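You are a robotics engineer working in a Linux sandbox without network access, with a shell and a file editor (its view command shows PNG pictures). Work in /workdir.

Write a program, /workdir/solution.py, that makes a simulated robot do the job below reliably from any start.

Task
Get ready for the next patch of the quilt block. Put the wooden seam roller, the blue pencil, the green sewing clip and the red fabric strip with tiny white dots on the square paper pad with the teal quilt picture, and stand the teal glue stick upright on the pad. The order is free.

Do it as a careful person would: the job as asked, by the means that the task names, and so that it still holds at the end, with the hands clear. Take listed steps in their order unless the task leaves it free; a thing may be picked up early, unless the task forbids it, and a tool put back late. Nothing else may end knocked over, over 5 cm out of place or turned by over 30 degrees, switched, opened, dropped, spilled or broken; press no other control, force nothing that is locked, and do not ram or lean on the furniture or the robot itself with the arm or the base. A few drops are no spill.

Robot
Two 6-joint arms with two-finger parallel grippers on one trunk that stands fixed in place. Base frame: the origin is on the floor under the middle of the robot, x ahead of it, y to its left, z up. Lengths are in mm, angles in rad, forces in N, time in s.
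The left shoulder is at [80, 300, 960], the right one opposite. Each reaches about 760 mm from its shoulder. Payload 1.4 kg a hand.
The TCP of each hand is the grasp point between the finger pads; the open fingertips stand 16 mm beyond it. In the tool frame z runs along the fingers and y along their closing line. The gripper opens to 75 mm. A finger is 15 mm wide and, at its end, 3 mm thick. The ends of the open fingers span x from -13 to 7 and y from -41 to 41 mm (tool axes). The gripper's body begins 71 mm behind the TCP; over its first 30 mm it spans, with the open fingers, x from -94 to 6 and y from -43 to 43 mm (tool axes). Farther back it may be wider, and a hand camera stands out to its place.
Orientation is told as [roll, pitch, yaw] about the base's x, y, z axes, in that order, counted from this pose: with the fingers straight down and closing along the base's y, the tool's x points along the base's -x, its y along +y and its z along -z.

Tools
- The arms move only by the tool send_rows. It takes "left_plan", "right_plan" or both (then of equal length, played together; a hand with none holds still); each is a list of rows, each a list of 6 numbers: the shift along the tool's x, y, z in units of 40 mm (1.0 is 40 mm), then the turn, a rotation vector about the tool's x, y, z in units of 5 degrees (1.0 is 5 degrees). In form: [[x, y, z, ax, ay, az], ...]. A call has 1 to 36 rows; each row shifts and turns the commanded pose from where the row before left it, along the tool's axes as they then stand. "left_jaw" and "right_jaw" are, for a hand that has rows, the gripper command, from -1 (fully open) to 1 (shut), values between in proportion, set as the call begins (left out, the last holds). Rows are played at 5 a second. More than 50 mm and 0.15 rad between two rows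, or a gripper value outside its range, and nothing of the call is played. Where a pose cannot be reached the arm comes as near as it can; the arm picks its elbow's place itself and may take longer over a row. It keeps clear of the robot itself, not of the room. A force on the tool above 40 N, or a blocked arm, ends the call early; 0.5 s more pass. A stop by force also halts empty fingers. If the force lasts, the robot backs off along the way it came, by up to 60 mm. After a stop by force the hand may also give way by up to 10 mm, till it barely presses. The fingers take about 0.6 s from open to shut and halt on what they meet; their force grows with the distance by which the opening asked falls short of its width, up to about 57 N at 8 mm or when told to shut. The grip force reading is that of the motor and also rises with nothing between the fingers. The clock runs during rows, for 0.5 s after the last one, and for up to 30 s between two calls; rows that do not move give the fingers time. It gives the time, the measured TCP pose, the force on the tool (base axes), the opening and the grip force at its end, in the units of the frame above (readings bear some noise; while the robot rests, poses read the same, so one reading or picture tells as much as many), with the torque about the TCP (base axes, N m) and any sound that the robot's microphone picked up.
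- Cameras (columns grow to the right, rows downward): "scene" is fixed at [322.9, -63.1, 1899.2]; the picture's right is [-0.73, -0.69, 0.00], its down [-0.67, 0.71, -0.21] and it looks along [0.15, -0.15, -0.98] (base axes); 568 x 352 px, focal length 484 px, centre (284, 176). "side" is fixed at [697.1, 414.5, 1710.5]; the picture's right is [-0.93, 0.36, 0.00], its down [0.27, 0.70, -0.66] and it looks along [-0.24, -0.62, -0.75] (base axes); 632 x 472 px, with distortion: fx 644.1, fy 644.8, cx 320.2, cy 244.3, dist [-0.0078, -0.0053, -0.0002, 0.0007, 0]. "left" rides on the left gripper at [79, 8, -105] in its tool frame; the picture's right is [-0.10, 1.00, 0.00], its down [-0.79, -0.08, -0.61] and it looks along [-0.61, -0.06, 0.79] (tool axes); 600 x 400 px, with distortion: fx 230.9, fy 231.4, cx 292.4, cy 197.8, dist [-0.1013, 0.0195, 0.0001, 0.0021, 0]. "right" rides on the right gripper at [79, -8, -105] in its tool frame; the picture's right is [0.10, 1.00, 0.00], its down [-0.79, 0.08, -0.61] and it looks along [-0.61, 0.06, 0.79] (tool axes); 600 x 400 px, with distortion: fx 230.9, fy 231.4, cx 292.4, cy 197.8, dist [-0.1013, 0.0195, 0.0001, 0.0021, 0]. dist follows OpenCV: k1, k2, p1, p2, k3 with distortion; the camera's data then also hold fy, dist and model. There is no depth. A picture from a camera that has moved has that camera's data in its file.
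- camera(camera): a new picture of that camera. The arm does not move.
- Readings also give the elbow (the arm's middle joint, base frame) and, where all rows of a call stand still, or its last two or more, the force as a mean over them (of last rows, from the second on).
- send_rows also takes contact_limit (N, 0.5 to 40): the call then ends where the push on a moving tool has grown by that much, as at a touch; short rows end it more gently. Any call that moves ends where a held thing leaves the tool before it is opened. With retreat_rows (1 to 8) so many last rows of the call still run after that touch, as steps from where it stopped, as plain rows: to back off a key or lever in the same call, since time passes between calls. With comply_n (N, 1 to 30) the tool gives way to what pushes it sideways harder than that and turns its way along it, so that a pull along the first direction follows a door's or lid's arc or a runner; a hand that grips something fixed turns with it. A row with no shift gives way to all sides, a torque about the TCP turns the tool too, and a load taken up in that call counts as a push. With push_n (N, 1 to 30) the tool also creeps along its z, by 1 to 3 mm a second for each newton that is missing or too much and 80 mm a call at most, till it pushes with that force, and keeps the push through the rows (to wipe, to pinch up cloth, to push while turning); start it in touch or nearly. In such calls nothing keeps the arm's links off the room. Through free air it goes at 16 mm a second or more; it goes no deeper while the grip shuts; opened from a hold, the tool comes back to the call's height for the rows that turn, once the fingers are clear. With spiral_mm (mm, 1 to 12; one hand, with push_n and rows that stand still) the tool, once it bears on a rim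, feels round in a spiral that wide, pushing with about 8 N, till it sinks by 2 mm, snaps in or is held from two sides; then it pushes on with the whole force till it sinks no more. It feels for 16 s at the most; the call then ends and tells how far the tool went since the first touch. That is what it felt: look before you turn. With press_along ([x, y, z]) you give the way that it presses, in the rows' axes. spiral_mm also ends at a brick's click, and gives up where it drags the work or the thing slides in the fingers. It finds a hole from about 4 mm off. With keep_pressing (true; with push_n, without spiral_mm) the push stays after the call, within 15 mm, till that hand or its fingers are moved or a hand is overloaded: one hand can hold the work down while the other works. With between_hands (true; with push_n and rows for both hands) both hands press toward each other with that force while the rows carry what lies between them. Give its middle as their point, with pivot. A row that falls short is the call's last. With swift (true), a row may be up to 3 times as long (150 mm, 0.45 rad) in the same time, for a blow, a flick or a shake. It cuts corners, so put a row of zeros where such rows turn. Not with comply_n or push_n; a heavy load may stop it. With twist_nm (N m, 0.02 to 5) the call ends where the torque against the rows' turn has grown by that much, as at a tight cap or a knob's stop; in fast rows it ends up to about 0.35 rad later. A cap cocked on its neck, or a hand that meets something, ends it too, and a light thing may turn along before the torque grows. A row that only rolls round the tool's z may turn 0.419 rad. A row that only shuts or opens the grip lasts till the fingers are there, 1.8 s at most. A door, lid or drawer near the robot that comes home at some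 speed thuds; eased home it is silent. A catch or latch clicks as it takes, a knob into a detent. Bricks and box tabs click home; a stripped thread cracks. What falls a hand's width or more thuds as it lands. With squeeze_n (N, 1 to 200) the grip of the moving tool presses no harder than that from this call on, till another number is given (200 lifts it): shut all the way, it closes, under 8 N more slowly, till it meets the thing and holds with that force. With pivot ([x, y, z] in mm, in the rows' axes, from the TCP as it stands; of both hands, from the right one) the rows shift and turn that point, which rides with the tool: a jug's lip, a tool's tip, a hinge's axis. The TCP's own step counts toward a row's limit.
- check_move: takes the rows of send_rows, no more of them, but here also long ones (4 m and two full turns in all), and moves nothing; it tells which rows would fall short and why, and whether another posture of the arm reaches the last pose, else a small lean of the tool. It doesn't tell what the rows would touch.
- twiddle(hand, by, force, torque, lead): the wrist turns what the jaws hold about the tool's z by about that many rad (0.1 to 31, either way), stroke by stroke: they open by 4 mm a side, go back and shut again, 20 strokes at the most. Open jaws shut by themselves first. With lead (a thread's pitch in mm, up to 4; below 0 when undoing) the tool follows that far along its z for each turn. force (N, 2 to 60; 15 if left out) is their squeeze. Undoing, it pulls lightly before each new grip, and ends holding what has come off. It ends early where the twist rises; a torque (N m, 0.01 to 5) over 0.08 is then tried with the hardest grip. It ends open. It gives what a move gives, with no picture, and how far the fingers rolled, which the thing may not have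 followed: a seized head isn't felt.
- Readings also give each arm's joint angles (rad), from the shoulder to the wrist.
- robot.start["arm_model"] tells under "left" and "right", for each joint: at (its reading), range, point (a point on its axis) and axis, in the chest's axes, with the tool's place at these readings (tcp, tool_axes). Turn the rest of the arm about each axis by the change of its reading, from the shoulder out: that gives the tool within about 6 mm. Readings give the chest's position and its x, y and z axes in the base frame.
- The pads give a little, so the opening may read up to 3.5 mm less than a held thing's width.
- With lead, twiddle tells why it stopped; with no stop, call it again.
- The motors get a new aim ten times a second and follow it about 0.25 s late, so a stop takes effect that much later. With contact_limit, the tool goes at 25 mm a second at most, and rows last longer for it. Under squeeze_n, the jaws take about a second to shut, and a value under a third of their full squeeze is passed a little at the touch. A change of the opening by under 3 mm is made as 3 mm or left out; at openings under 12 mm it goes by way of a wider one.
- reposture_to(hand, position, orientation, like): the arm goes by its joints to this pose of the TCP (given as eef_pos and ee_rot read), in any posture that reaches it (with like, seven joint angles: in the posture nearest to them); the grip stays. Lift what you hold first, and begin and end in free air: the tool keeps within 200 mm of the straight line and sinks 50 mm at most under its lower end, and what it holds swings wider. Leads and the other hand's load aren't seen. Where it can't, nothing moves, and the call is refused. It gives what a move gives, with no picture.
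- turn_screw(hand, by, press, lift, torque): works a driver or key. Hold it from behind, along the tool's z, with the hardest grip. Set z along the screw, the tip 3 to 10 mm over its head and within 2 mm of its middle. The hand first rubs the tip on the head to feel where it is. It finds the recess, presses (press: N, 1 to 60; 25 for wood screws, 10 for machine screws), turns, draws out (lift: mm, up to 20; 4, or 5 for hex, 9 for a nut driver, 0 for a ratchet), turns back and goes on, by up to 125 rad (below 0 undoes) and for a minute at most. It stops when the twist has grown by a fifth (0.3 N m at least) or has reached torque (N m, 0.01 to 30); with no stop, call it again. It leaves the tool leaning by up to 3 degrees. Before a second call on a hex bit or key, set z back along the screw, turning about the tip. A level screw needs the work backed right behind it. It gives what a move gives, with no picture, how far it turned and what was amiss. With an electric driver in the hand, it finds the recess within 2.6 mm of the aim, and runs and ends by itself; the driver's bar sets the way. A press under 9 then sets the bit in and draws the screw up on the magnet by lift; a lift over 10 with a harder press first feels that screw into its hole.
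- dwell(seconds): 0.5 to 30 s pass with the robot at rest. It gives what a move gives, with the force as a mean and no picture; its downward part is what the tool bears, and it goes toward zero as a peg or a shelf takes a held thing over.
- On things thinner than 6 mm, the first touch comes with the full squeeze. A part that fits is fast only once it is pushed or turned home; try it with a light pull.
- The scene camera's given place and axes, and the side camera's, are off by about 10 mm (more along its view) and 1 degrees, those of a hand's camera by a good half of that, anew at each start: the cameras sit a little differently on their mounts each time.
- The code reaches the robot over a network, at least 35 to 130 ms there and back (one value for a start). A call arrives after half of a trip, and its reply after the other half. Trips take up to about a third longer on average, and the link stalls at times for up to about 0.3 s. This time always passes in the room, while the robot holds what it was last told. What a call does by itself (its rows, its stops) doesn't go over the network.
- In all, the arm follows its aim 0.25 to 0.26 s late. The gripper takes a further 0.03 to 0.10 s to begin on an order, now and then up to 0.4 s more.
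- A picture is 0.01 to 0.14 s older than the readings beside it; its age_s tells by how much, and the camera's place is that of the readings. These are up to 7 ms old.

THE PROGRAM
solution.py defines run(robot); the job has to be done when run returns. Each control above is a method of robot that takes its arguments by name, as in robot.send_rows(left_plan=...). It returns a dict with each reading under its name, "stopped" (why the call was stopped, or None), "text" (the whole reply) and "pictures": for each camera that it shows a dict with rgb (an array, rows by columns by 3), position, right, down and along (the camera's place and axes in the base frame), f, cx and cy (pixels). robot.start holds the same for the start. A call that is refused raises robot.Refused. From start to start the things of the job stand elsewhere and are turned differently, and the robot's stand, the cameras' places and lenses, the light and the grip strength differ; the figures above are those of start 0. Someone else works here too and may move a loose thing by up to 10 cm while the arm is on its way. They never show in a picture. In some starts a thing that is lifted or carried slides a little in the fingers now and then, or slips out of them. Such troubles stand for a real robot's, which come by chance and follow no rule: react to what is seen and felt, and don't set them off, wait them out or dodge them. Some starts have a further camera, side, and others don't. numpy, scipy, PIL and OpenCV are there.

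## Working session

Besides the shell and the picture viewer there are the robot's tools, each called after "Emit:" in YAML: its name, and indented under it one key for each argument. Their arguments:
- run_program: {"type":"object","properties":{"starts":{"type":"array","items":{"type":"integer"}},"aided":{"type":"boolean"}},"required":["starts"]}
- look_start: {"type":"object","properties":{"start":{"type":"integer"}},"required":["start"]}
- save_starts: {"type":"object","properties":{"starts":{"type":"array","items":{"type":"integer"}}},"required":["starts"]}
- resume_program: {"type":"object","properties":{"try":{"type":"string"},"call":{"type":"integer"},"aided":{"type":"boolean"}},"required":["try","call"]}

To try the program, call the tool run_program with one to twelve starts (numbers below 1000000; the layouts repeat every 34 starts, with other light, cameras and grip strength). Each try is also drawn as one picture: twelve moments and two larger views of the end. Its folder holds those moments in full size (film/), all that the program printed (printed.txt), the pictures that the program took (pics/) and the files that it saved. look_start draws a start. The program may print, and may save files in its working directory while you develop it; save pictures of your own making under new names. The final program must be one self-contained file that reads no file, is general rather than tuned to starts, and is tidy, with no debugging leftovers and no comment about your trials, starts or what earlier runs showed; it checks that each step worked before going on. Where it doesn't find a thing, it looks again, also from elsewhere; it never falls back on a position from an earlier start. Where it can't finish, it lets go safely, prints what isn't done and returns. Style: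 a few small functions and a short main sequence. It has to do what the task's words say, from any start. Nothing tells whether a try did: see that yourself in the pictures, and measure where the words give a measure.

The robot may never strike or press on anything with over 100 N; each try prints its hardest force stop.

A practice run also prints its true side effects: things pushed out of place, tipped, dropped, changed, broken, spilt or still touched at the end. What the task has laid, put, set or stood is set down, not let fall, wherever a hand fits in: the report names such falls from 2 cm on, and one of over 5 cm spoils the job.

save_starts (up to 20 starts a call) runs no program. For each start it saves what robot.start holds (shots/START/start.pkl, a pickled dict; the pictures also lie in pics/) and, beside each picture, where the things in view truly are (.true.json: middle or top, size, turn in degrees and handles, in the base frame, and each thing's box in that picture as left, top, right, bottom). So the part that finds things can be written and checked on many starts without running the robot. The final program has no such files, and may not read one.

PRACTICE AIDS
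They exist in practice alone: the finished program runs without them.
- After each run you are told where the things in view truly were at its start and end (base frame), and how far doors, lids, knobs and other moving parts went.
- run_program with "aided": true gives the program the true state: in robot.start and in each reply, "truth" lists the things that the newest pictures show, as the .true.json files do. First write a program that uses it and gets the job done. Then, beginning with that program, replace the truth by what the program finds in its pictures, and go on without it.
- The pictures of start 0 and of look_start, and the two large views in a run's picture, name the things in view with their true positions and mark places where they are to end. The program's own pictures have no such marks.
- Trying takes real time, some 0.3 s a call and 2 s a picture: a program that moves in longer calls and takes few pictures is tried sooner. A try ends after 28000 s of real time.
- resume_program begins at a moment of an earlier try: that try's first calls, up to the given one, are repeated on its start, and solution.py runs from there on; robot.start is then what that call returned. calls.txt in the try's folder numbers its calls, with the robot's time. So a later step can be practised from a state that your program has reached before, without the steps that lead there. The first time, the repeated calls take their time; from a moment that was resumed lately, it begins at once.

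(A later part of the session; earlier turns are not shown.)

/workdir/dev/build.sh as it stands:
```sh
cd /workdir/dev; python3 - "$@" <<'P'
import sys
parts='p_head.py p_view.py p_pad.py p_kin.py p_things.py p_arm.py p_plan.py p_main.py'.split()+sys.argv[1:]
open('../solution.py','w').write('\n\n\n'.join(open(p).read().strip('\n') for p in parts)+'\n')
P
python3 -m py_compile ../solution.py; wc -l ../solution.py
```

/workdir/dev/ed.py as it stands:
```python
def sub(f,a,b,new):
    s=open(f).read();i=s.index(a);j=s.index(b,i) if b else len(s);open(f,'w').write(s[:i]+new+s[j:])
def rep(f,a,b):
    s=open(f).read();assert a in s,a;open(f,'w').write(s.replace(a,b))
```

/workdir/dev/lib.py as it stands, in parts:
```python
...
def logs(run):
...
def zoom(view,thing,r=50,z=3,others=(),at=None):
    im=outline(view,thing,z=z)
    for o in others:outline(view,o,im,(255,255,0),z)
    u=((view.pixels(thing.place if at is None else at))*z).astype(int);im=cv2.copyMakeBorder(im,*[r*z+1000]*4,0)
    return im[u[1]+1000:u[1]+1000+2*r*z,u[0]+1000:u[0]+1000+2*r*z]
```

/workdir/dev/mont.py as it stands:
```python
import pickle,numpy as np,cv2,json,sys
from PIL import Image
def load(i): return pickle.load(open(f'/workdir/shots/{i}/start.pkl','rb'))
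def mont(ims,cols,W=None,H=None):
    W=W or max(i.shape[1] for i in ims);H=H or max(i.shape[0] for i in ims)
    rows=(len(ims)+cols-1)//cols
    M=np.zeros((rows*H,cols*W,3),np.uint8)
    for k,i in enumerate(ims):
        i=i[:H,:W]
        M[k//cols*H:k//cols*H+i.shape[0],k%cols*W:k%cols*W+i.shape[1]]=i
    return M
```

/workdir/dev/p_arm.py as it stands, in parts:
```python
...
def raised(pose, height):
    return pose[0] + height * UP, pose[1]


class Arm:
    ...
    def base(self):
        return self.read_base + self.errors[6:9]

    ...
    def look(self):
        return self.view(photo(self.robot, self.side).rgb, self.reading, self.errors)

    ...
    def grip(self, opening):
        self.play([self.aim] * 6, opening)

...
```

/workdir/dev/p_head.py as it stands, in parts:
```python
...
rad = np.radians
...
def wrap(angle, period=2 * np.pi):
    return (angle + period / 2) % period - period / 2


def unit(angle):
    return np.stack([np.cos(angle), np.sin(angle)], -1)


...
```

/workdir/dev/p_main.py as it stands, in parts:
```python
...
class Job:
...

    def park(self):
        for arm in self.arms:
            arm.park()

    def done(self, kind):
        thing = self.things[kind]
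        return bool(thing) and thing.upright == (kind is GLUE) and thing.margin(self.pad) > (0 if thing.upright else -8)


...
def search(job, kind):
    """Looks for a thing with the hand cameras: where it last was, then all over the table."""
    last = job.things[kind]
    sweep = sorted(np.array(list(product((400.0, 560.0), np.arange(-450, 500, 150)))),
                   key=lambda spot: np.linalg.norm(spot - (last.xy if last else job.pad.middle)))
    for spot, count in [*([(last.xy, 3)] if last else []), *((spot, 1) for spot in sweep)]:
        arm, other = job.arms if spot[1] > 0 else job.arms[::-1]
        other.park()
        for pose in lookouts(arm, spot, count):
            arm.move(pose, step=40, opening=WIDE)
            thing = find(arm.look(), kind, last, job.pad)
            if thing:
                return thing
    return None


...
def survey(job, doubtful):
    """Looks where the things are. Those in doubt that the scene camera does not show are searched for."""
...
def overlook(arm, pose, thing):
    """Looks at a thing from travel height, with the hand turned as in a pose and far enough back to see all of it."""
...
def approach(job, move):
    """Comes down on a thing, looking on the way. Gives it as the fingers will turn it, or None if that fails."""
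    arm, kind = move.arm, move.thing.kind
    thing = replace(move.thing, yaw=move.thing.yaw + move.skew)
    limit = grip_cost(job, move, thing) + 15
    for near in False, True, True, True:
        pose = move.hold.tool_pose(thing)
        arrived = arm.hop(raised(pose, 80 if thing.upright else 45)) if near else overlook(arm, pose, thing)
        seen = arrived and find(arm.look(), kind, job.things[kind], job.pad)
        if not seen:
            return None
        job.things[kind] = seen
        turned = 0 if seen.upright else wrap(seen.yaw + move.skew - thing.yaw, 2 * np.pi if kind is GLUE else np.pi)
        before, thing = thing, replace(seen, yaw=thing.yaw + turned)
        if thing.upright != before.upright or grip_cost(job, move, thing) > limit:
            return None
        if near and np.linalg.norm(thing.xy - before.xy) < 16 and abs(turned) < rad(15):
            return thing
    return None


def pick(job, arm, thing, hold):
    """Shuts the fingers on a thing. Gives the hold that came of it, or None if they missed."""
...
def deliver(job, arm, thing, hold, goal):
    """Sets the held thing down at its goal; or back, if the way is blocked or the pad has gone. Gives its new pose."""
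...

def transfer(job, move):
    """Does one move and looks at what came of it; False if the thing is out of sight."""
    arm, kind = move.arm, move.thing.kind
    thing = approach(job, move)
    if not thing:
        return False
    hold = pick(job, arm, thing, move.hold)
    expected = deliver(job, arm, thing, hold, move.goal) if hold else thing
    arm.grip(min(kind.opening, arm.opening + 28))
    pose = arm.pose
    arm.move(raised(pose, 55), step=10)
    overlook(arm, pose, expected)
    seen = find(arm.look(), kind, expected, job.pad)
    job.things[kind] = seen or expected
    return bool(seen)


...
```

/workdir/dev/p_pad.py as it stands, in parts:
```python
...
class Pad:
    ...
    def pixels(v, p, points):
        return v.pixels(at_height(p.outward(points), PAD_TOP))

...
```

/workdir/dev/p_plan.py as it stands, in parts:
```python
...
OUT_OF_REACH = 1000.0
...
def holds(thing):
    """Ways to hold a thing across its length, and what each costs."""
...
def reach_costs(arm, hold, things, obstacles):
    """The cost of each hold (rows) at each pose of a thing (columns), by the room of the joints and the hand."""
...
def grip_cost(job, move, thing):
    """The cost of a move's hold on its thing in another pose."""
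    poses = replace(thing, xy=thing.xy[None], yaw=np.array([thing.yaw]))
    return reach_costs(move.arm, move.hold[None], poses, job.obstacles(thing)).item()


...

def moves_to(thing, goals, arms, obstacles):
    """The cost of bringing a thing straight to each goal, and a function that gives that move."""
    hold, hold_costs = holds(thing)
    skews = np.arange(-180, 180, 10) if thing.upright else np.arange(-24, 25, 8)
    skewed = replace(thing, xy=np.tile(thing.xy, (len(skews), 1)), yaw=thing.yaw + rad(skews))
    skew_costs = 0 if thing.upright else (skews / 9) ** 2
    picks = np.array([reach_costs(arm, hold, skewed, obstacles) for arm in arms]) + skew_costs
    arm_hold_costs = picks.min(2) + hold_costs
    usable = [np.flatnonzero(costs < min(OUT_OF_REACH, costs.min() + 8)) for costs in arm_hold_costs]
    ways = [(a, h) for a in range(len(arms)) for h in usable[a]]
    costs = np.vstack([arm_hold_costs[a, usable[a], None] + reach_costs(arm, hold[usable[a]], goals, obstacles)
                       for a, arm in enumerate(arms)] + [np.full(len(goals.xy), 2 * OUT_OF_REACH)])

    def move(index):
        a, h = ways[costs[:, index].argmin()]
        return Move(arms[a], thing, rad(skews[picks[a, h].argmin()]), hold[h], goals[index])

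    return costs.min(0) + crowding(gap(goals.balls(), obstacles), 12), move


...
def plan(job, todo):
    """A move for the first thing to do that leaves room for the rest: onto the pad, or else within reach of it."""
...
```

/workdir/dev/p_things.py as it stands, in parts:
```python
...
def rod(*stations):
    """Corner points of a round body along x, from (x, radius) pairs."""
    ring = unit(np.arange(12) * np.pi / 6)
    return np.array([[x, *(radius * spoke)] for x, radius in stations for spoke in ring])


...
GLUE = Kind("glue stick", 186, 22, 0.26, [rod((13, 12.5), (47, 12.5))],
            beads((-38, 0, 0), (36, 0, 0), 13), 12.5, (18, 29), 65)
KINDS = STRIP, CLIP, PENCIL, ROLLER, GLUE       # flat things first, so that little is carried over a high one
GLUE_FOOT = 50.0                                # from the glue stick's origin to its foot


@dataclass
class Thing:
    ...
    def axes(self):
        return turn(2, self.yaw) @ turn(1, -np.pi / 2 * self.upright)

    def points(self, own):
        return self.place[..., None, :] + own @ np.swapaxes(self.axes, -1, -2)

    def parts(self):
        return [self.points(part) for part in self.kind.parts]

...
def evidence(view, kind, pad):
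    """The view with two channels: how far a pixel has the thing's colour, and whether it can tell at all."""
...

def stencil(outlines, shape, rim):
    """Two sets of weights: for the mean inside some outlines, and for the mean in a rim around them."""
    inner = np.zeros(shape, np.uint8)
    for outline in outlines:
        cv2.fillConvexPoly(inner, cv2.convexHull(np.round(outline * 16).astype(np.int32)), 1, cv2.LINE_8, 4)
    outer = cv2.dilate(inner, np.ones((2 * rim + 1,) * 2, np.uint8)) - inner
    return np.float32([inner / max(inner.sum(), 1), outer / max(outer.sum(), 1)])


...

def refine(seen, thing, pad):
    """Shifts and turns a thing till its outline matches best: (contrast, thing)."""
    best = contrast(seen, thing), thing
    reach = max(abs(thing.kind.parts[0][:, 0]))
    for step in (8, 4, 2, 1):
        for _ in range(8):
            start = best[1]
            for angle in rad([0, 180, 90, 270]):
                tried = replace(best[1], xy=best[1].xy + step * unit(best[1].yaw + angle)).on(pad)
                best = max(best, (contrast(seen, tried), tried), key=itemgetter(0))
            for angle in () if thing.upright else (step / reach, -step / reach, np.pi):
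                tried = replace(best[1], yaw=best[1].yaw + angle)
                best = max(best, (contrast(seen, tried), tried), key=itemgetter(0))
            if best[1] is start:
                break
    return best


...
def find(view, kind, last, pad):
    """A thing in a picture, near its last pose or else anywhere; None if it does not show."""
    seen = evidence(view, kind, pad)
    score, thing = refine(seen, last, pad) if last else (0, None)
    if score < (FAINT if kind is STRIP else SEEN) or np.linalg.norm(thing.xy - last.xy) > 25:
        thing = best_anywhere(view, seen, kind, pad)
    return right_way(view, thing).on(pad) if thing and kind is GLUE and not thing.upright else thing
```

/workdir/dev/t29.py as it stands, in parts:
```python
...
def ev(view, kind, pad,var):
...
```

View /workdir/runs/015_start35/film.png

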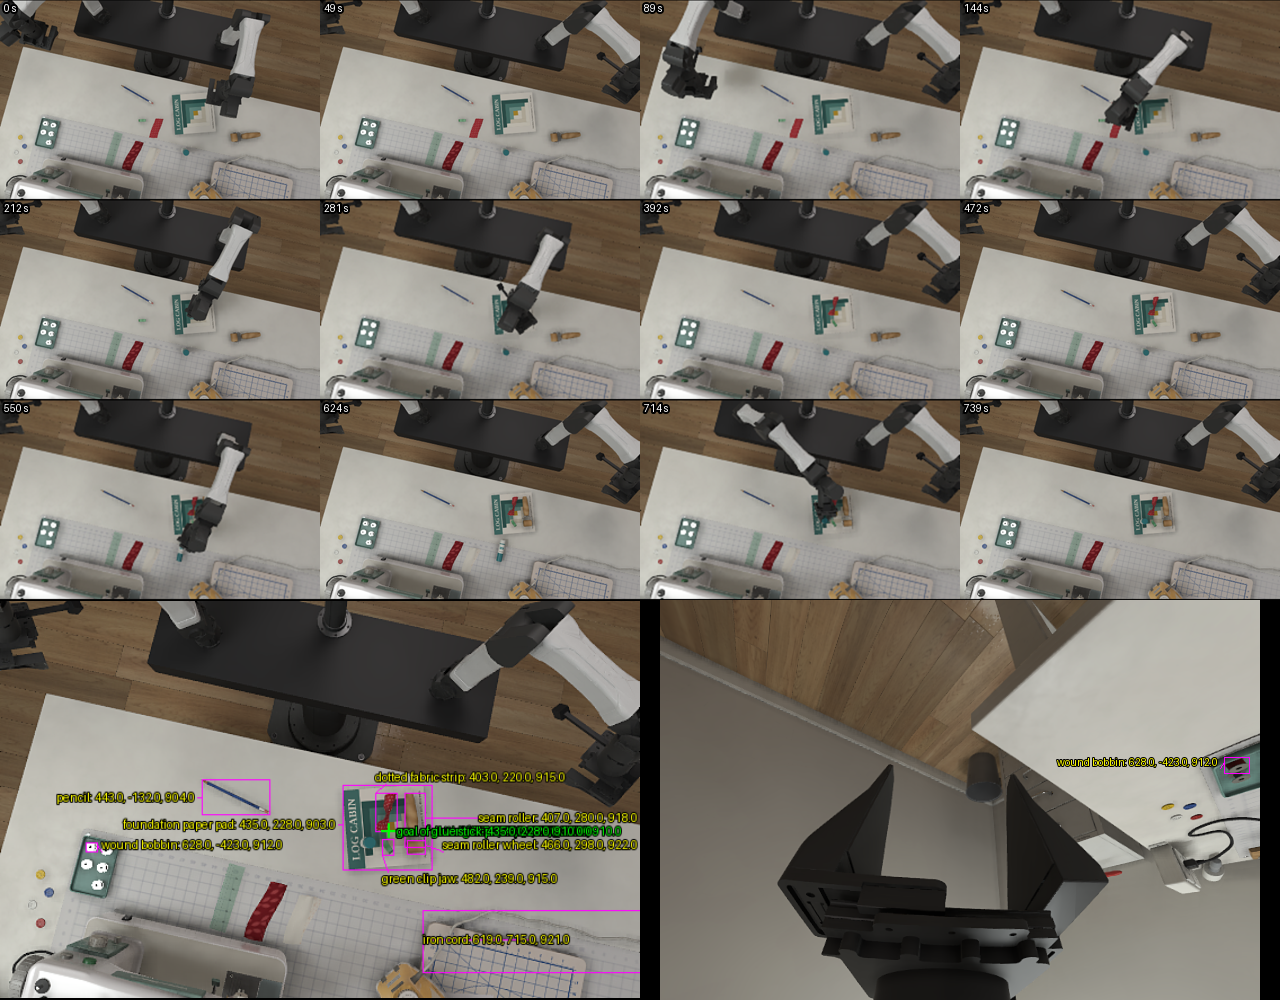

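```bash
cd /workdir/dev; export OMP_NUM_THREADS=1 OPENBLAS_NUM_THREADS=1; cat > t33.py <<'E'
from lib import *
L=logs('015_start35');ims=[];ev=[]
for i in (43,45,46,55,57,59):
    l=L[i];at=np.r_[l['true'][0],912]
    ims.append(zoom(l['view'],l['got'],r=60,z=2,at=at))
    e=evidence(l['view'],GLUE,l['pad']);v=replace(l['view'],rgb=np.dstack([e.rgb[...,0],e.rgb[...,0],e.rgb[...,1]])*255)
    ev.append(zoom(v,l['got'],r=60,z=2,at=at))
    view=l['view'];rgb=view.rgb.reshape(-1,3)[::7];plain=rgb[rgb.min(1)>.65*rgb.max(1)];white=np.median(plain[plain.sum(1)>=np.percentile(plain.sum(1),60)],0)
    print(i,white)
cv2.imwrite('z.png',np.vstack([np.hstack(ims),np.hstack(ev)])[...,::-1])
E
python3 t33.py
```

```text
43 [169. 168. 161.]
45 [167. 166. 160.]
46 [158. 156. 152.]
55 [148. 146. 142.]
57 [158. 157. 151.]
59 [182. 179. 173.]
```

View /workdir/dev/z.png

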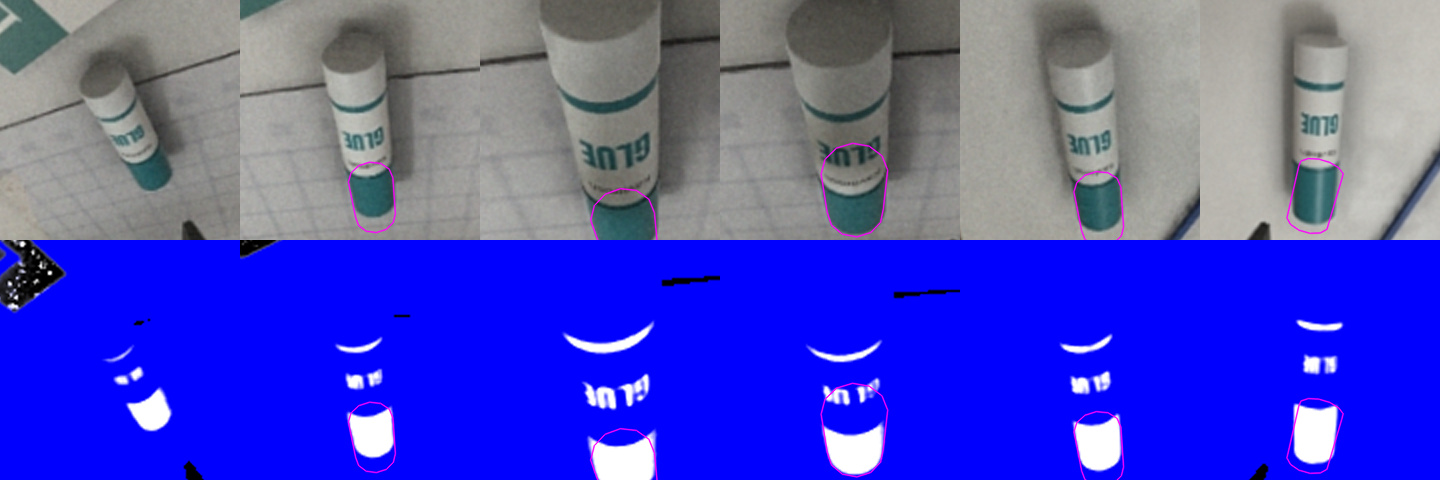

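```bash
cd /workdir/dev; export OMP_NUM_THREADS=1 OPENBLAS_NUM_THREADS=1; python3 - <<'E'
from ed import *
sub('p_things.py','def stencil','def refine','''def stencil(outlines, shape, rim, hidden=()):
    """Two sets of weights: for the mean inside some outlines, less what is hidden, and for that in a rim around."""
    inner = np.zeros(shape, np.uint8)
    for fill, group in (1, outlines), (0, hidden):
        for outline in group:
            cv2.fillConvexPoly(inner, cv2.convexHull(np.round(outline * 16).astype(np.int32)), fill, cv2.LINE_8, 4)
    outer = cv2.dilate(inner, np.ones((2 * rim + 1,) * 2, np.uint8)) - inner
    return np.float32([inner / max(inner.sum(), 1), outer / max(outer.sum(), 1)])


def contrast(seen, thing):
    """How well a thing's outline in this pose matches the evidence, up to 1."""
    depth = (thing.place - seen.place) @ seen.axes[:, 2]
    outlines = [seen.pixels(part) for part in thing.parts()]
    low, high = np.vstack(outlines).min(0), np.vstack(outlines).max(0)
    if depth < 50 or (high - low).max() > 500:
        return 0.0
    pixel = max(depth / seen.lens[0, 0], 0.5)
    zoom = pixel / 0.7                          # the window has about 0.7 mm to a pixel
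    low, size = low - 12 / zoom, ((high - low) * zoom + 24).astype(int)
    window = cv2.warpAffine(seen.rgb, np.c_[np.eye(2), -low] * zoom, tuple(size))
    from_foot = thing.kind is GLUE and (seen.place - thing.place) @ thing.axes[:, 0] < 0
    hidden = [(seen.pixels(thing.points(CAP_SEAT)) - low) * zoom] if from_foot else []
    weights = stencil([(outline - low) * zoom for outline in outlines], window.shape[:2], 10, hidden)
    (inside, inside_told), (around, around_told) = np.tensordot(weights, window, 2)
    return float(inside / max(inside_told, 0.45) - around / max(around_told, 0.1))


''')
rep('p_things.py','''GLUE_FOOT = 50.0                                # from the glue stick's origin to its foot
''','''GLUE_FOOT = 50.0                                # from the glue stick's origin to its foot
CAP_SEAT = rod((13, 12.5))                      # the end of its cap that its white body hides
''')
E
cat > t34.py <<'E'
from lib import *
import glob
for run in ['015_start35']+[p.split('/')[-1] for p in glob.glob('/workdir/runs/01[345]_*')]:
    try:L=logs(run)
    except Exception as e:continue
    for i,l in enumerate(L):
        if l['tag']=='find' and l['kind']=='glue stick' and l['true'] and l['true'][2].get('tilt',0)>60:
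            r=find(l['view'],GLUE,l['last'],l['pad']);f=lambda r:r and (round(float((r.xy-l['true'][0])@unit(r.yaw))),round(float((r.xy-l['true'][0])@unit(r.yaw+np.pi/2))),round(float(np.degrees(wrap(r.yaw-l['true'][1]-np.pi/2,np.pi)))),bool(r.upright))
            print(run,i,f(l['got']),'->',f(r),r and round(contrast(evidence(l['view'],GLUE,l['pad']),r),2))
E
python3 t34.py
```

```text
015_start35 43 None -> (13, 2, 0, False) 0.88
015_start35 45 (29, 1, 0, False) -> (12, 1, 0, False) 0.88
015_start35 46 (41, 0, 3, False) -> (13, 6, -3, False) 0.87
015_start35 48 (29, 1, 0, False) -> (11, 1, 0, False) 0.89
015_start35 49 (41, 0, 3, False) -> (13, 1, 2, False) 0.88
015_start35 51 (30, 1, 0, False) -> (11, 1, 0, False) 0.88
015_start35 52 (44, 0, 3, False) -> (13, 5, -2, False) 0.86
015_start35 54 (12, 0, 1, False) -> (11, 0, 1, False) 0.88
015_start35 55 (18, 4, -2, False) -> (14, 2, 1, False) 0.86
015_start35 57 (31, 3, 1, False) -> (15, 4, 0, False) 0.88
015_start35 59 (14, 6, -10, False) -> (7, 0, -2, False) 0.88
015_start35 60 (9, 3, -7, False) -> (8, 3, -7, False) 0.84
013_start16 24 None -> (7, 1, 3, False) 0.85
013_start16 26 None -> (5, 9, -15, False) 0.78
013_start16 27 None -> (-73, 4, 1, False) 0.75
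013_start16 28 None -> (-18, 32, -66, False) 0.78
013_start16 29 None -> (7, 1, -2, False) 0.83
013_start16 30 None -> (-73, -6, -11, False) 0.73
013_start16 31 None -> (11, 11, -13, False) 0.72
013_start16 32 None -> (8, -13, 4, False) 0.89
013_start16 33 None -> (-18, 32, -75, False) 0.75
013_start16 34 None -> (-54, -45, -83, False) 0.76
013_start16 35 None -> (-2, 31, -45, False) 0.76
013_start16 36 None -> (-16, 37, -66, False) 0.76
013_start16 37 None -> (-64, -32, -84, False) 0.88
013_start16 38 None -> (14, -12, 2, False) 0.73
013_start16 39 None -> None None
013_start16 40 None -> None None
013_start16 41 None -> None None
013_start16 42 None -> None None
013_start16 44 None -> None None
013_start16 45 None -> (5, 11, -12, False) 0.81
013_start16 46 None -> (-71, 13, 29, False) 0.78
013_start16 47 None -> (8, 1, 1, False) 0.8
013_start16 48 None -> None None
013_start16 49 None -> (4, -14, 5, False) 0.89
013_start16 50 None -> (-81, -4, -3, False) 0.76
013_start16 51 None -> (-2, 30, -44, False) 0.77
013_start16 52 None -> (13, -13, 3, False) 0.76
013_start16 53 None -> (0, -21, 14, False) 0.85
013_start16 54 None -> None None
013_start16 55 None -> None None
013_start16 56 None -> None None
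013_start16 57 None -> None None
015_start35 43 None -> (13, 2, 0, False) 0.88
015_start35 45 (29, 1, 0, False) -> (12, 1, 0, False) 0.88
015_start35 46 (41, 0, 3, False) -> (13, 6, -3, False) 0.87
015_start35 48 (29, 1, 0, False) -> (11, 1, 0, False) 0.89
015_start35 49 (41, 0, 3, False) -> (13, 1, 2, False) 0.88
015_start35 51 (30, 1, 0, False) -> (11, 1, 0, False) 0.88
015_start35 52 (44, 0, 3, False) -> (13, 5, -2, False) 0.86
015_start35 54 (12, 0, 1, False) -> (11, 0, 1, False) 0.88
015_start35 55 (18, 4, -2, False) -> (14, 2, 1, False) 0.86
015_start35 57 (31, 3, 1, False) -> (15, 4, 0, False) 0.88
015_start35 59 (14, 6, -10, False) -> (7, 0, -2, False) 0.88
015_start35 60 (9, 3, -7, False) -> (8, 3, -7, False) 0.84
013_start7 26 (-57, -1, -4, False) -> (-4, 3, -8, False) 0.91
013_start7 28 (-56, 5, -6, False) -> (-4, -4, -11, False) 0.89
013_start7 30 (-76, 9, -2, False) -> (15, -9, -2, False) 0.76
013_start7 32 (-76, 2, -11, False) -> (16, -4, -10, False) 0.81
013_start7 34 (-74, 14, 5, False) -> (15, 0, -15, False) 0.79
013_start7 35 (-55, 1, -1, False) -> (-5, -1, -2, False) 0.76
013_start7 37 (-75, 5, -7, False) -> (15, -5, -7, False) 0.79
013_start7 39 (-76, 6, -6, False) -> (16, -7, -5, False) 0.78
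014_start19 34 (2, -1, -5, False) -> (2, 1, -9, False) 0.91
014_start19 36 (1, 1, -8, False) -> (1, 1, -8, False) 0.92
014_start19 37 (2, 2, -11, False) -> (2, 2, -11, False) 0.89
014_start0 33 (7, 0, 1, False) -> (7, 4, -4, False) 0.88
014_start0 35 (8, 1, -1, False) -> (8, 1, -1, False) 0.87
014_start0 36 (6, 1, 1, False) -> (6, 1, 1, False) 0.84
014_start7 28 (7, -6, 3, False) -> (7, -6, 3, False) 0.89
014_start7 30 (7, 3, -4, False) -> (7, 3, -4, False) 0.91
014_start7 31 (7, 3, -4, False) -> (7, 3, -4, False) 0.91
013_start2 24 (-64, 0, 0, False) -> (7, 3, -6, False) 0.88
013_start2 26 (-56, 0, 0, False) -> (-5, 0, 0, False) 0.68
013_start2 27 (2, -2, 2, False) -> (-42, 0, 0, False) 0.61
013_start2 29 (9, -2, 2, False) -> (9, -2, 2, False) 0.91
013_start2 30 (9, 0, -2, False) -> (9, 0, -2, False) 0.93
013_start5 28 None -> (6, -8, 16, False) 0.66
013_start5 30 (11, -1, 3, False) -> (11, -1, 3, False) 0.88
013_start5 32 (11, 0, 1, False) -> (11, 2, -1, False) 0.91
013_start5 33 (12, 2, -1, False) -> (12, 1, -1, False) 0.89
014_start16 24 (7, 4, -4, False) -> (7, 4, -4, False) 0.9
014_start16 26 (8, 4, -5, False) -> (8, 4, -5, False) 0.88
014_start16 27 (8, 2, -2, False) -> (8, 2, -2, False) 0.91
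013_start19 31 (-57, -5, -50, False) -> (1, -2, -37, False) 0.92
013_start19 33 (-65, -4, -45, False) -> (11, 1, -41, False) 0.49
013_start19 34 (-65, -4, -45, False) -> (14, 4, -45, False) 0.4
013_start19 35 (-66, 7, -6, False) -> (-64, -19, -59, False) 0.68
013_start19 37 (-66, 4, -9, False) -> (-70, 1, -13, False) 0.82
013_start19 38 (-67, 5, -10, False) -> (-71, 5, -10, False) 0.79
013_start19 40 (-66, 2, 2, False) -> (-73, 9, 13, False) 0.73
013_start19 42 (-79, 5, 4, False) -> (19, -7, 7, False) 0.5
013_start19 43 (-91, 3, 4, False) -> (-91, 3, 4, False) 0.57
013_start19 44 (-77, 6, 7, False) -> (-77, 5, 5, False) 0.72
013_start19 46 (-65, 2, 0, False) -> (13, -7, 10, False) 0.61
013_start19 47 (-68, -3, -3, False) -> (10, -1, 3, False) 0.86
013_start19 49 None -> None None
013_start19 51 None -> (-36, -3, 52, False) 0.65
013_start19 52 None -> (-41, 0, 63, False) 0.83
013_start19 53 None -> (-44, 0, 59, False) 0.68
013_start19 54 None -> None None
013_start19 55 None -> (-31, -6, -3, False) 0.6
013_start19 56 None -> None None
013_start19 57 None -> None None
013_start19 58 None -> None None
013_start19 59 None -> (-47, -4, 58, False) 0.73
013_start19 60 None -> (-19, -1, 44, False) 0.79
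013_start19 61 None -> None None
013_start19 62 None -> (-17, -3, 34, False) 0.83
013_start19 63 None -> None None
013_start19 64 None -> None None
013_start19 65 None -> None None
013_start19 66 None -> None None
013_start19 67 None -> None None
013_start19 69 None -> (-43, 7, -54, False) 0.73
013_start19 70 None -> None None
013_start19 71 None -> None None
013_start19 72 None -> None None
013_start19 73 None -> (-49, -4, 58, False) 0.73
013_start19 74 None -> None None
013_start19 75 None -> None None
013_start19 76 None -> (-16, 1, 47, False) 0.79
013_start19 77 None -> (-17, 0, 32, False) 0.83
013_start19 78 None -> None None
013_start19 79 None -> None None
013_start19 80 None -> None None
013_start19 81 None -> None None
013_start19 82 None -> None None
013_start0 30 (-63, -3, -3, False) -> (7, 3, -2, False) 0.92
013_start0 32 (-64, 0, -2, False) -> (13, -2, 2, False) 0.61
013_start0 33 (-64, -5, -6, False) -> (-79, -9, -12, False) 0.7
013_start0 35 (-67, -2, -2, False) -> (15, 1, 1, False) 0.63
013_start0 37 (-67, -2, -2, False) -> (13, 3, -3, False) 0.7
013_start0 38 (-66, -8, -7, False) -> (7, 9, -9, False) 0.82
013_start0 40 None -> (-34, -1, 2, False) 0.74
013_start0 42 None -> (-42, -1, 46, False) 0.74
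013_start0 43 None -> (-41, 1, -47, False) 0.71
013_start0 44 None -> (-44, -2, -58, False) 0.74
013_start0 45 None -> (-19, 0, 48, False) 0.48
013_start0 46 None -> None None
013_start0 47 None -> (-33, 4, 2, False) 0.78
013_start0 48 None -> (-26, 0, 12, False) 0.47
013_start0 49 None -> (-43, -1, 46, False) 0.71
013_start0 50 None -> (-46, -1, 52, False) 0.73
013_start0 51 None -> (-39, 0, -53, False) 0.81
013_start0 52 None -> (-38, -2, -66, False) 0.78
013_start0 53 None -> None None
013_start0 54 None -> None None
013_start0 55 None -> (-40, 2, -58, False) 0.81
013_start0 56 None -> None None
013_start0 57 None -> None None
013_start0 58 None -> None None
013_start0 60 None -> None None
013_start0 61 None -> (-34, 0, 25, False) 0.67
013_start0 62 None -> (-16, 3, 46, False) 0.46
013_start0 63 None -> (-47, -2, 51, False) 0.74
013_start0 64 None -> (-33, 5, -3, False) 0.76
013_start0 65 None -> (-34, 0, 40, False) 0.71
013_start0 66 None -> (-40, 1, -67, False) 0.78
013_start0 67 None -> (-38, 0, -41, False) 0.8
013_start0 68 None -> None None
013_start0 69 None -> None None
013_start0 70 None -> None None
013_start0 71 None -> (-36, -1, -59, False) 0.81
013_start0 72 None -> None None
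013_start0 73 None -> None None
```

```bash
cd /workdir/dev; export OMP_NUM_THREADS=1 OPENBLAS_NUM_THREADS=1; python3 - <<'E'
from ed import *
sub('p_plan.py','def moves_to','    arm_hold_costs = picks','''def pick_costs(arm, hold, thing, skews, obstacles):
    """The cost of each hold (rows) with each skew (columns); more where the arm has no reach to spare."""
    away = (thing.xy - arm.base[:2]) / np.linalg.norm(thing.xy - arm.base[:2])
    here, farther = (reach_costs(arm, hold, replace(thing, xy=np.tile(thing.xy + spare * away, (len(skews), 1)),
                                                    yaw=thing.yaw + rad(skews)), obstacles) for spare in (0, 15))
    return here + 4 * (farther >= OUT_OF_REACH) + (0 if thing.upright else (skews / 9) ** 2)


def moves_to(thing, goals, arms, obstacles):
    """The cost of bringing a thing straight to each goal, and a function that gives that move."""
    hold, hold_costs = holds(thing)
    skews = np.arange(-180, 180, 10) if thing.upright else np.arange(-24, 25, 8)
    picks = np.array([pick_costs(arm, hold, thing, skews, obstacles) for arm in arms])
''')
rep('p_main.py','''    def park(self):
        for arm in self.arms:
            arm.park()
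''','''    def park(self, but=None):
        for arm in self.arms:
            if arm is not but:
                arm.park()
''')
rep('p_main.py','''        arm, other = job.arms if spot[1] > 0 else job.arms[::-1]
        other.park()
''','''        arm = job.arms[0 if spot[1] > 0 else 1]
        job.park(but=arm)
''')
sub('p_main.py','def transfer','def run','''def transfer(job, move, thing):
    """Does a move from just over its thing, and looks at what came of it; False if the thing is out of sight."""
    arm, kind = move.arm, thing.kind
    hold = pick(job, arm, thing, move.hold)
    expected = deliver(job, arm, thing, hold, move.goal) if hold else thing
    arm.grip(min(kind.opening, arm.opening + 28))
    pose = arm.pose
    arm.move(raised(pose, 55), step=10)
    overlook(arm, pose, expected)
    seen = find(arm.look(), kind, expected, job.pad)
    job.things[kind] = seen or expected
    return bool(seen)


def attempt(job, todo):
    """Tries to move the first thing to do; with a second plan if the hand camera shows it lying otherwise."""
    for _ in range(2):
        move = plan(job, [job.things[kind] for kind in todo])
        thing = move and approach(job, move)
        if thing:
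            return transfer(job, move, thing)
    return False


def work(job):
    """Moves one thing after the other, till a look at all of them finds nothing left to try."""
    tries, doubtful = dict.fromkeys(KINDS, 7), KINDS
    while True:
        survey(job, doubtful)
        todo = [kind for kind in KINDS if job.things[kind] and tries[kind] and not job.done(kind)]
        if todo:
            tries[todo[0]] -= 1
            doubtful = () if attempt(job, todo) else (todo[0],)
        elif doubtful == KINDS:
            return
        else:
            doubtful = KINDS


''')
rep('p_main.py','''    limit = grip_cost(job, move, thing) + 15
''','''    limit = grip_cost(job, move, thing) + 15
    job.park(but=arm)
''')
E
cat tplan.py | head -50
```

```text
from lib import *
S=pickle.load(open('scene.pkl','rb'))
NAMES={'fabric strip':'dotted fabric strip'}
class R: pass
def mkjob(i):
    r=R();r.start=load(i);job=Job(r)
    v,pad,T=S[i];job.scene=V(v);job.pad=pad=Pad(**pad)
    tp=T['foundation paper pad'];tp=Pad(np.array(tp['centre'][:2]),rad(tp['yaw']))
    job.ready=job.arms
    for a in job.arms:a.errors[6:8]=pad.middle-tp.middle
    for k in KINDS:
        t=T[NAMES.get(k.name,k.name)];xy=pad.outward(tp.inward(np.array(t['centre'][:2])));y=rad(t.get('yaw',-6))+pad.yaw-tp.yaw
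        job.things[k]=Thing(k,xy+(k is ROLLER)*10*unit(y),y,k is GLUE)
    return job
def draw(job):
    im=np.full((260,260,3),255,np.uint8);P=lambda xy:tuple(np.round((job.pad.middle-xy)[::-1]+130).astype(int))
    cv2.polylines(im,[np.array([P(job.pad.outward(PAD_HALF*s)) for s in([1,1],[1,-1],[-1,-1],[-1,1])])],True,(0,0,0))
    for t,c in zip(job.things.values(),((255,0,0),(0,180,0),(0,0,255),(200,130,50),(0,150,150))):
        for b in t.balls():cv2.circle(im,P(b[:2]),int(b[3]),c,-1)
    return im
def simulate(job):
    s=''
    for _ in range(9):
        todo=[job.things[k] for k in KINDS if not job.done(k)]
        if not todo:break
        m=plan(job,todo)
        if not m:s+=' NOPLAN '+todo[0].kind.name;break
        a=Rotation.from_matrix(m.hold.tool_pose(m.thing)[1]@FINGERS_DOWN).as_euler('ZYX',degrees=True)
        pl,ax=m.hold.tool_pose(m.goal);g=gap(carried(hand_balls(m.thing.kind.opening),pl,ax),job.obstacles(m.thing))
        s+=' | %s %s t%2.0f l%2.0f s%3.0f m%3.0f g%3.0f'%(m.thing.kind.name.split()[-1][:3],m.arm.side[0],-a[1],a[2],np.degrees(m.skew)*(not m.thing.upright),m.goal.margin(job.pad),g)
        job.things[m.thing.kind]=m.goal
    return s
if __name__=='__main__':
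    ims=[]
    for i in range(20):
        job=mkjob(i);t0=time.time();s=simulate(job);print('%2d'%i,s,'%.1fs'%(time.time()-t0));ims.append(draw(job))
    Image.fromarray(mont(ims,7)).save('z.png')
```

```bash
cd /workdir/dev; export OMP_NUM_THREADS=1 OPENBLAS_NUM_THREADS=1; python3 tplan.py
```

```text
 0  | str r t30 l 0 s  0 m 27 g 49 | cli r t35 l 0 s  0 m 24 g 19 | pen r t20 l 0 s  0 m  9 g 17 | rol r t30 l-0 s  0 m 12 g  6 | sti r t55 l 0 s  0 m 19 g 16 1.0s
 1  | str l t30 l 0 s  0 m 22 g 57 | cli l t40 l 0 s  0 m 24 g 17 | pen l t30 l 0 s  0 m  6 g 22 | rol l t-0 l 9 s  0 m 12 g -2 | sti l t40 l 0 s  0 m 47 g 27 1.0s
 2  | str l t35 l 0 s  0 m 16 g 27 | cli l t30 l 0 s  8 m 25 g 26 | pen l t25 l-0 s  0 m  9 g 15 | rol l t35 l 9 s  0 m  6 g  7 | sti l t45 l 0 s  0 m 30 g  9 0.9s
 3  | str l t40 l 0 s  0 m 14 g 56 | cli l t25 l 0 s  0 m 24 g 43 | pen l t40 l-9 s  0 m  9 g 36 | rol l t10 l 0 s  0 m 21 g 11 | sti l t45 l 0 s  0 m 19 g 25 1.0s
 4  | str r t40 l 0 s  0 m 16 g113 | cli r t30 l-0 s  0 m 49 g  8 | pen r t25 l 0 s  0 m  6 g 13 | rol l t 5 l-0 s  0 m 12 g  5 | sti l t45 l 0 s  0 m 43 g 22 1.0s
 5  | str r t30 l-0 s  0 m 18 g125 | cli r t20 l-0 s  0 m 20 g 20 | pen r t35 l-0 s  0 m  6 g 14 | rol l t40 l 0 s  0 m 18 g  9 | sti r t50 l-0 s  0 m 14 g 28 0.8s
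 6  | str l t40 l 0 s  0 m 15 g164 | cli r t30 l-0 s  0 m 17 g 44 | pen l t30 l-9 s -8 m  6 g 10 | rol l t10 l 9 s  0 m 12 g  1 | sti l t45 l 0 s  0 m 50 g 13 1.0s
 7  | str l t40 l 0 s  0 m 12 g 59 | cli l t20 l-0 s  0 m 20 g 30 | pen r t40 l 0 s  0 m  6 g 38 | rol l t20 l 0 s  0 m 11 g  6 | sti l t55 l 0 s  0 m 25 g 17 0.9s
 8  | str r t20 l 0 s  0 m 14 g 97 | cli r t30 l-0 s  0 m 17 g 21 | pen r t30 l-0 s  0 m 20 g 13 | rol l t25 l 0 s  0 m 17 g  8 | sti r t45 l 0 s  0 m 28 g 15 1.0s
 9  | str l t40 l-0 s -8 m 25 g 42 | cli r t40 l-0 s  0 m 16 g 19 | pen l t20 l-0 s  0 m  6 g 56 | rol l t15 l 0 s  0 m 18 g  8 | sti l t45 l 0 s  0 m 20 g 29 1.0s
10  | str l t40 l-9 s  0 m 14 g 89 | cli r t40 l 0 s  0 m 17 g 28 | pen l t20 l 0 s  0 m 15 g 20 | rol l t25 l-0 s  0 m 14 g  8 | sti l t50 l 0 s  0 m 16 g 14 0.9s
11  | str r t20 l 0 s  0 m 16 g 76 | cli r t20 l 0 s  0 m 19 g  9 | pen r t10 l-9 s  0 m  6 g 27 | rol l t25 l 0 s  0 m 10 g  4 | sti r t50 l 0 s  0 m 24 g 13 0.9s
12  | str r t20 l 0 s  0 m 12 g 65 | cli r t15 l 0 s  0 m 16 g 41 | pen r t20 l-0 s  0 m 12 g  6 | rol l t20 l-0 s  0 m 10 g 22 | sti r t45 l 0 s  0 m 66 g  9 1.0s
13  | str r t40 l 0 s  0 m 14 g 99 | cli l t20 l 0 s  0 m 28 g 31 | pen l t40 l 0 s  8 m  9 g 15 | rol l t10 l-9 s -8 m  6 g  6 | sti l t45 l 0 s  0 m 60 g 28 1.0s
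14  | str l t35 l 0 s  0 m 10 g 75 | cli l t15 l 0 s  0 m 28 g 22 | pen l t40 l-9 s  0 m  9 g 20 | rol l t20 l 0 s  0 m 14 g  9 | sti l t45 l 0 s  0 m 50 g 22 0.9s
15  | str r t20 l 0 s  0 m 18 g 65 | cli r t25 l 0 s  0 m 58 g 13 | pen r t20 l 0 s  0 m  7 g 24 | rol l t40 l 0 s -8 m 16 g  7 | sti r t45 l 0 s  0 m 60 g 13 1.0s
16  | str r t20 l 0 s  0 m 14 g 50 | cli r t25 l 0 s  0 m 68 g 23 | pen r t20 l 0 s  0 m  6 g 23 | rol l t40 l 0 s  0 m 17 g  8 | sti r t50 l 0 s  0 m 25 g  9 1.0s
17  | str r t30 l-0 s  0 m  7 g 95 | cli r t20 l 0 s  0 m 26 g 28 | pen r t15 l 0 s  0 m  9 g 47 | rol r t25 l 9 s  0 m 19 g 10 | sti r t55 l 0 s  0 m 43 g 20 0.9s
18  | str r t30 l 0 s  0 m 10 g104 | cli r t25 l 0 s  0 m 17 g 66 | pen r t30 l 9 s  0 m 20 g  8 | rol l t30 l-0 s  0 m  7 g  7 | sti r t50 l 0 s  0 m 28 g 29 0.9s
19  | str l t30 l-0 s  0 m 11 g 80 | cli l t15 l 9 s  0 m 23 g 12 | pen l t20 l 9 s  8 m 17 g 10 | rol l t10 l 0 s  0 m 10 g 25 | sti l t40 l 0 s  0 m 30 g 13 1.1s
```

View /workdir/dev/z.png

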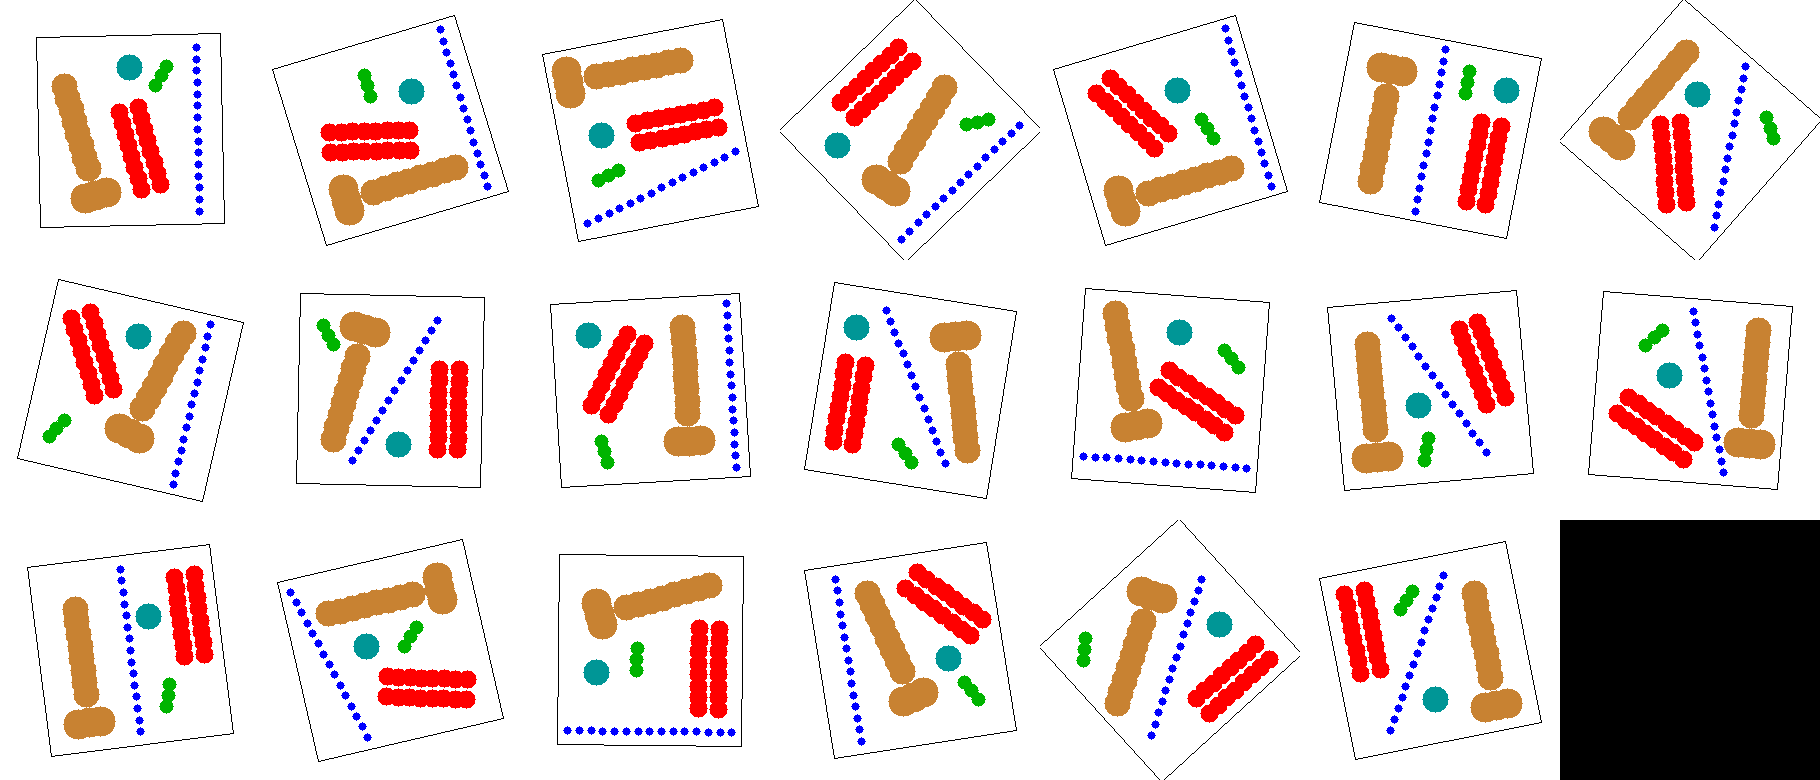

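```bash
cd /workdir/dev; sh build.sh dbg.py
```

```text
1259 ../solution.py
```

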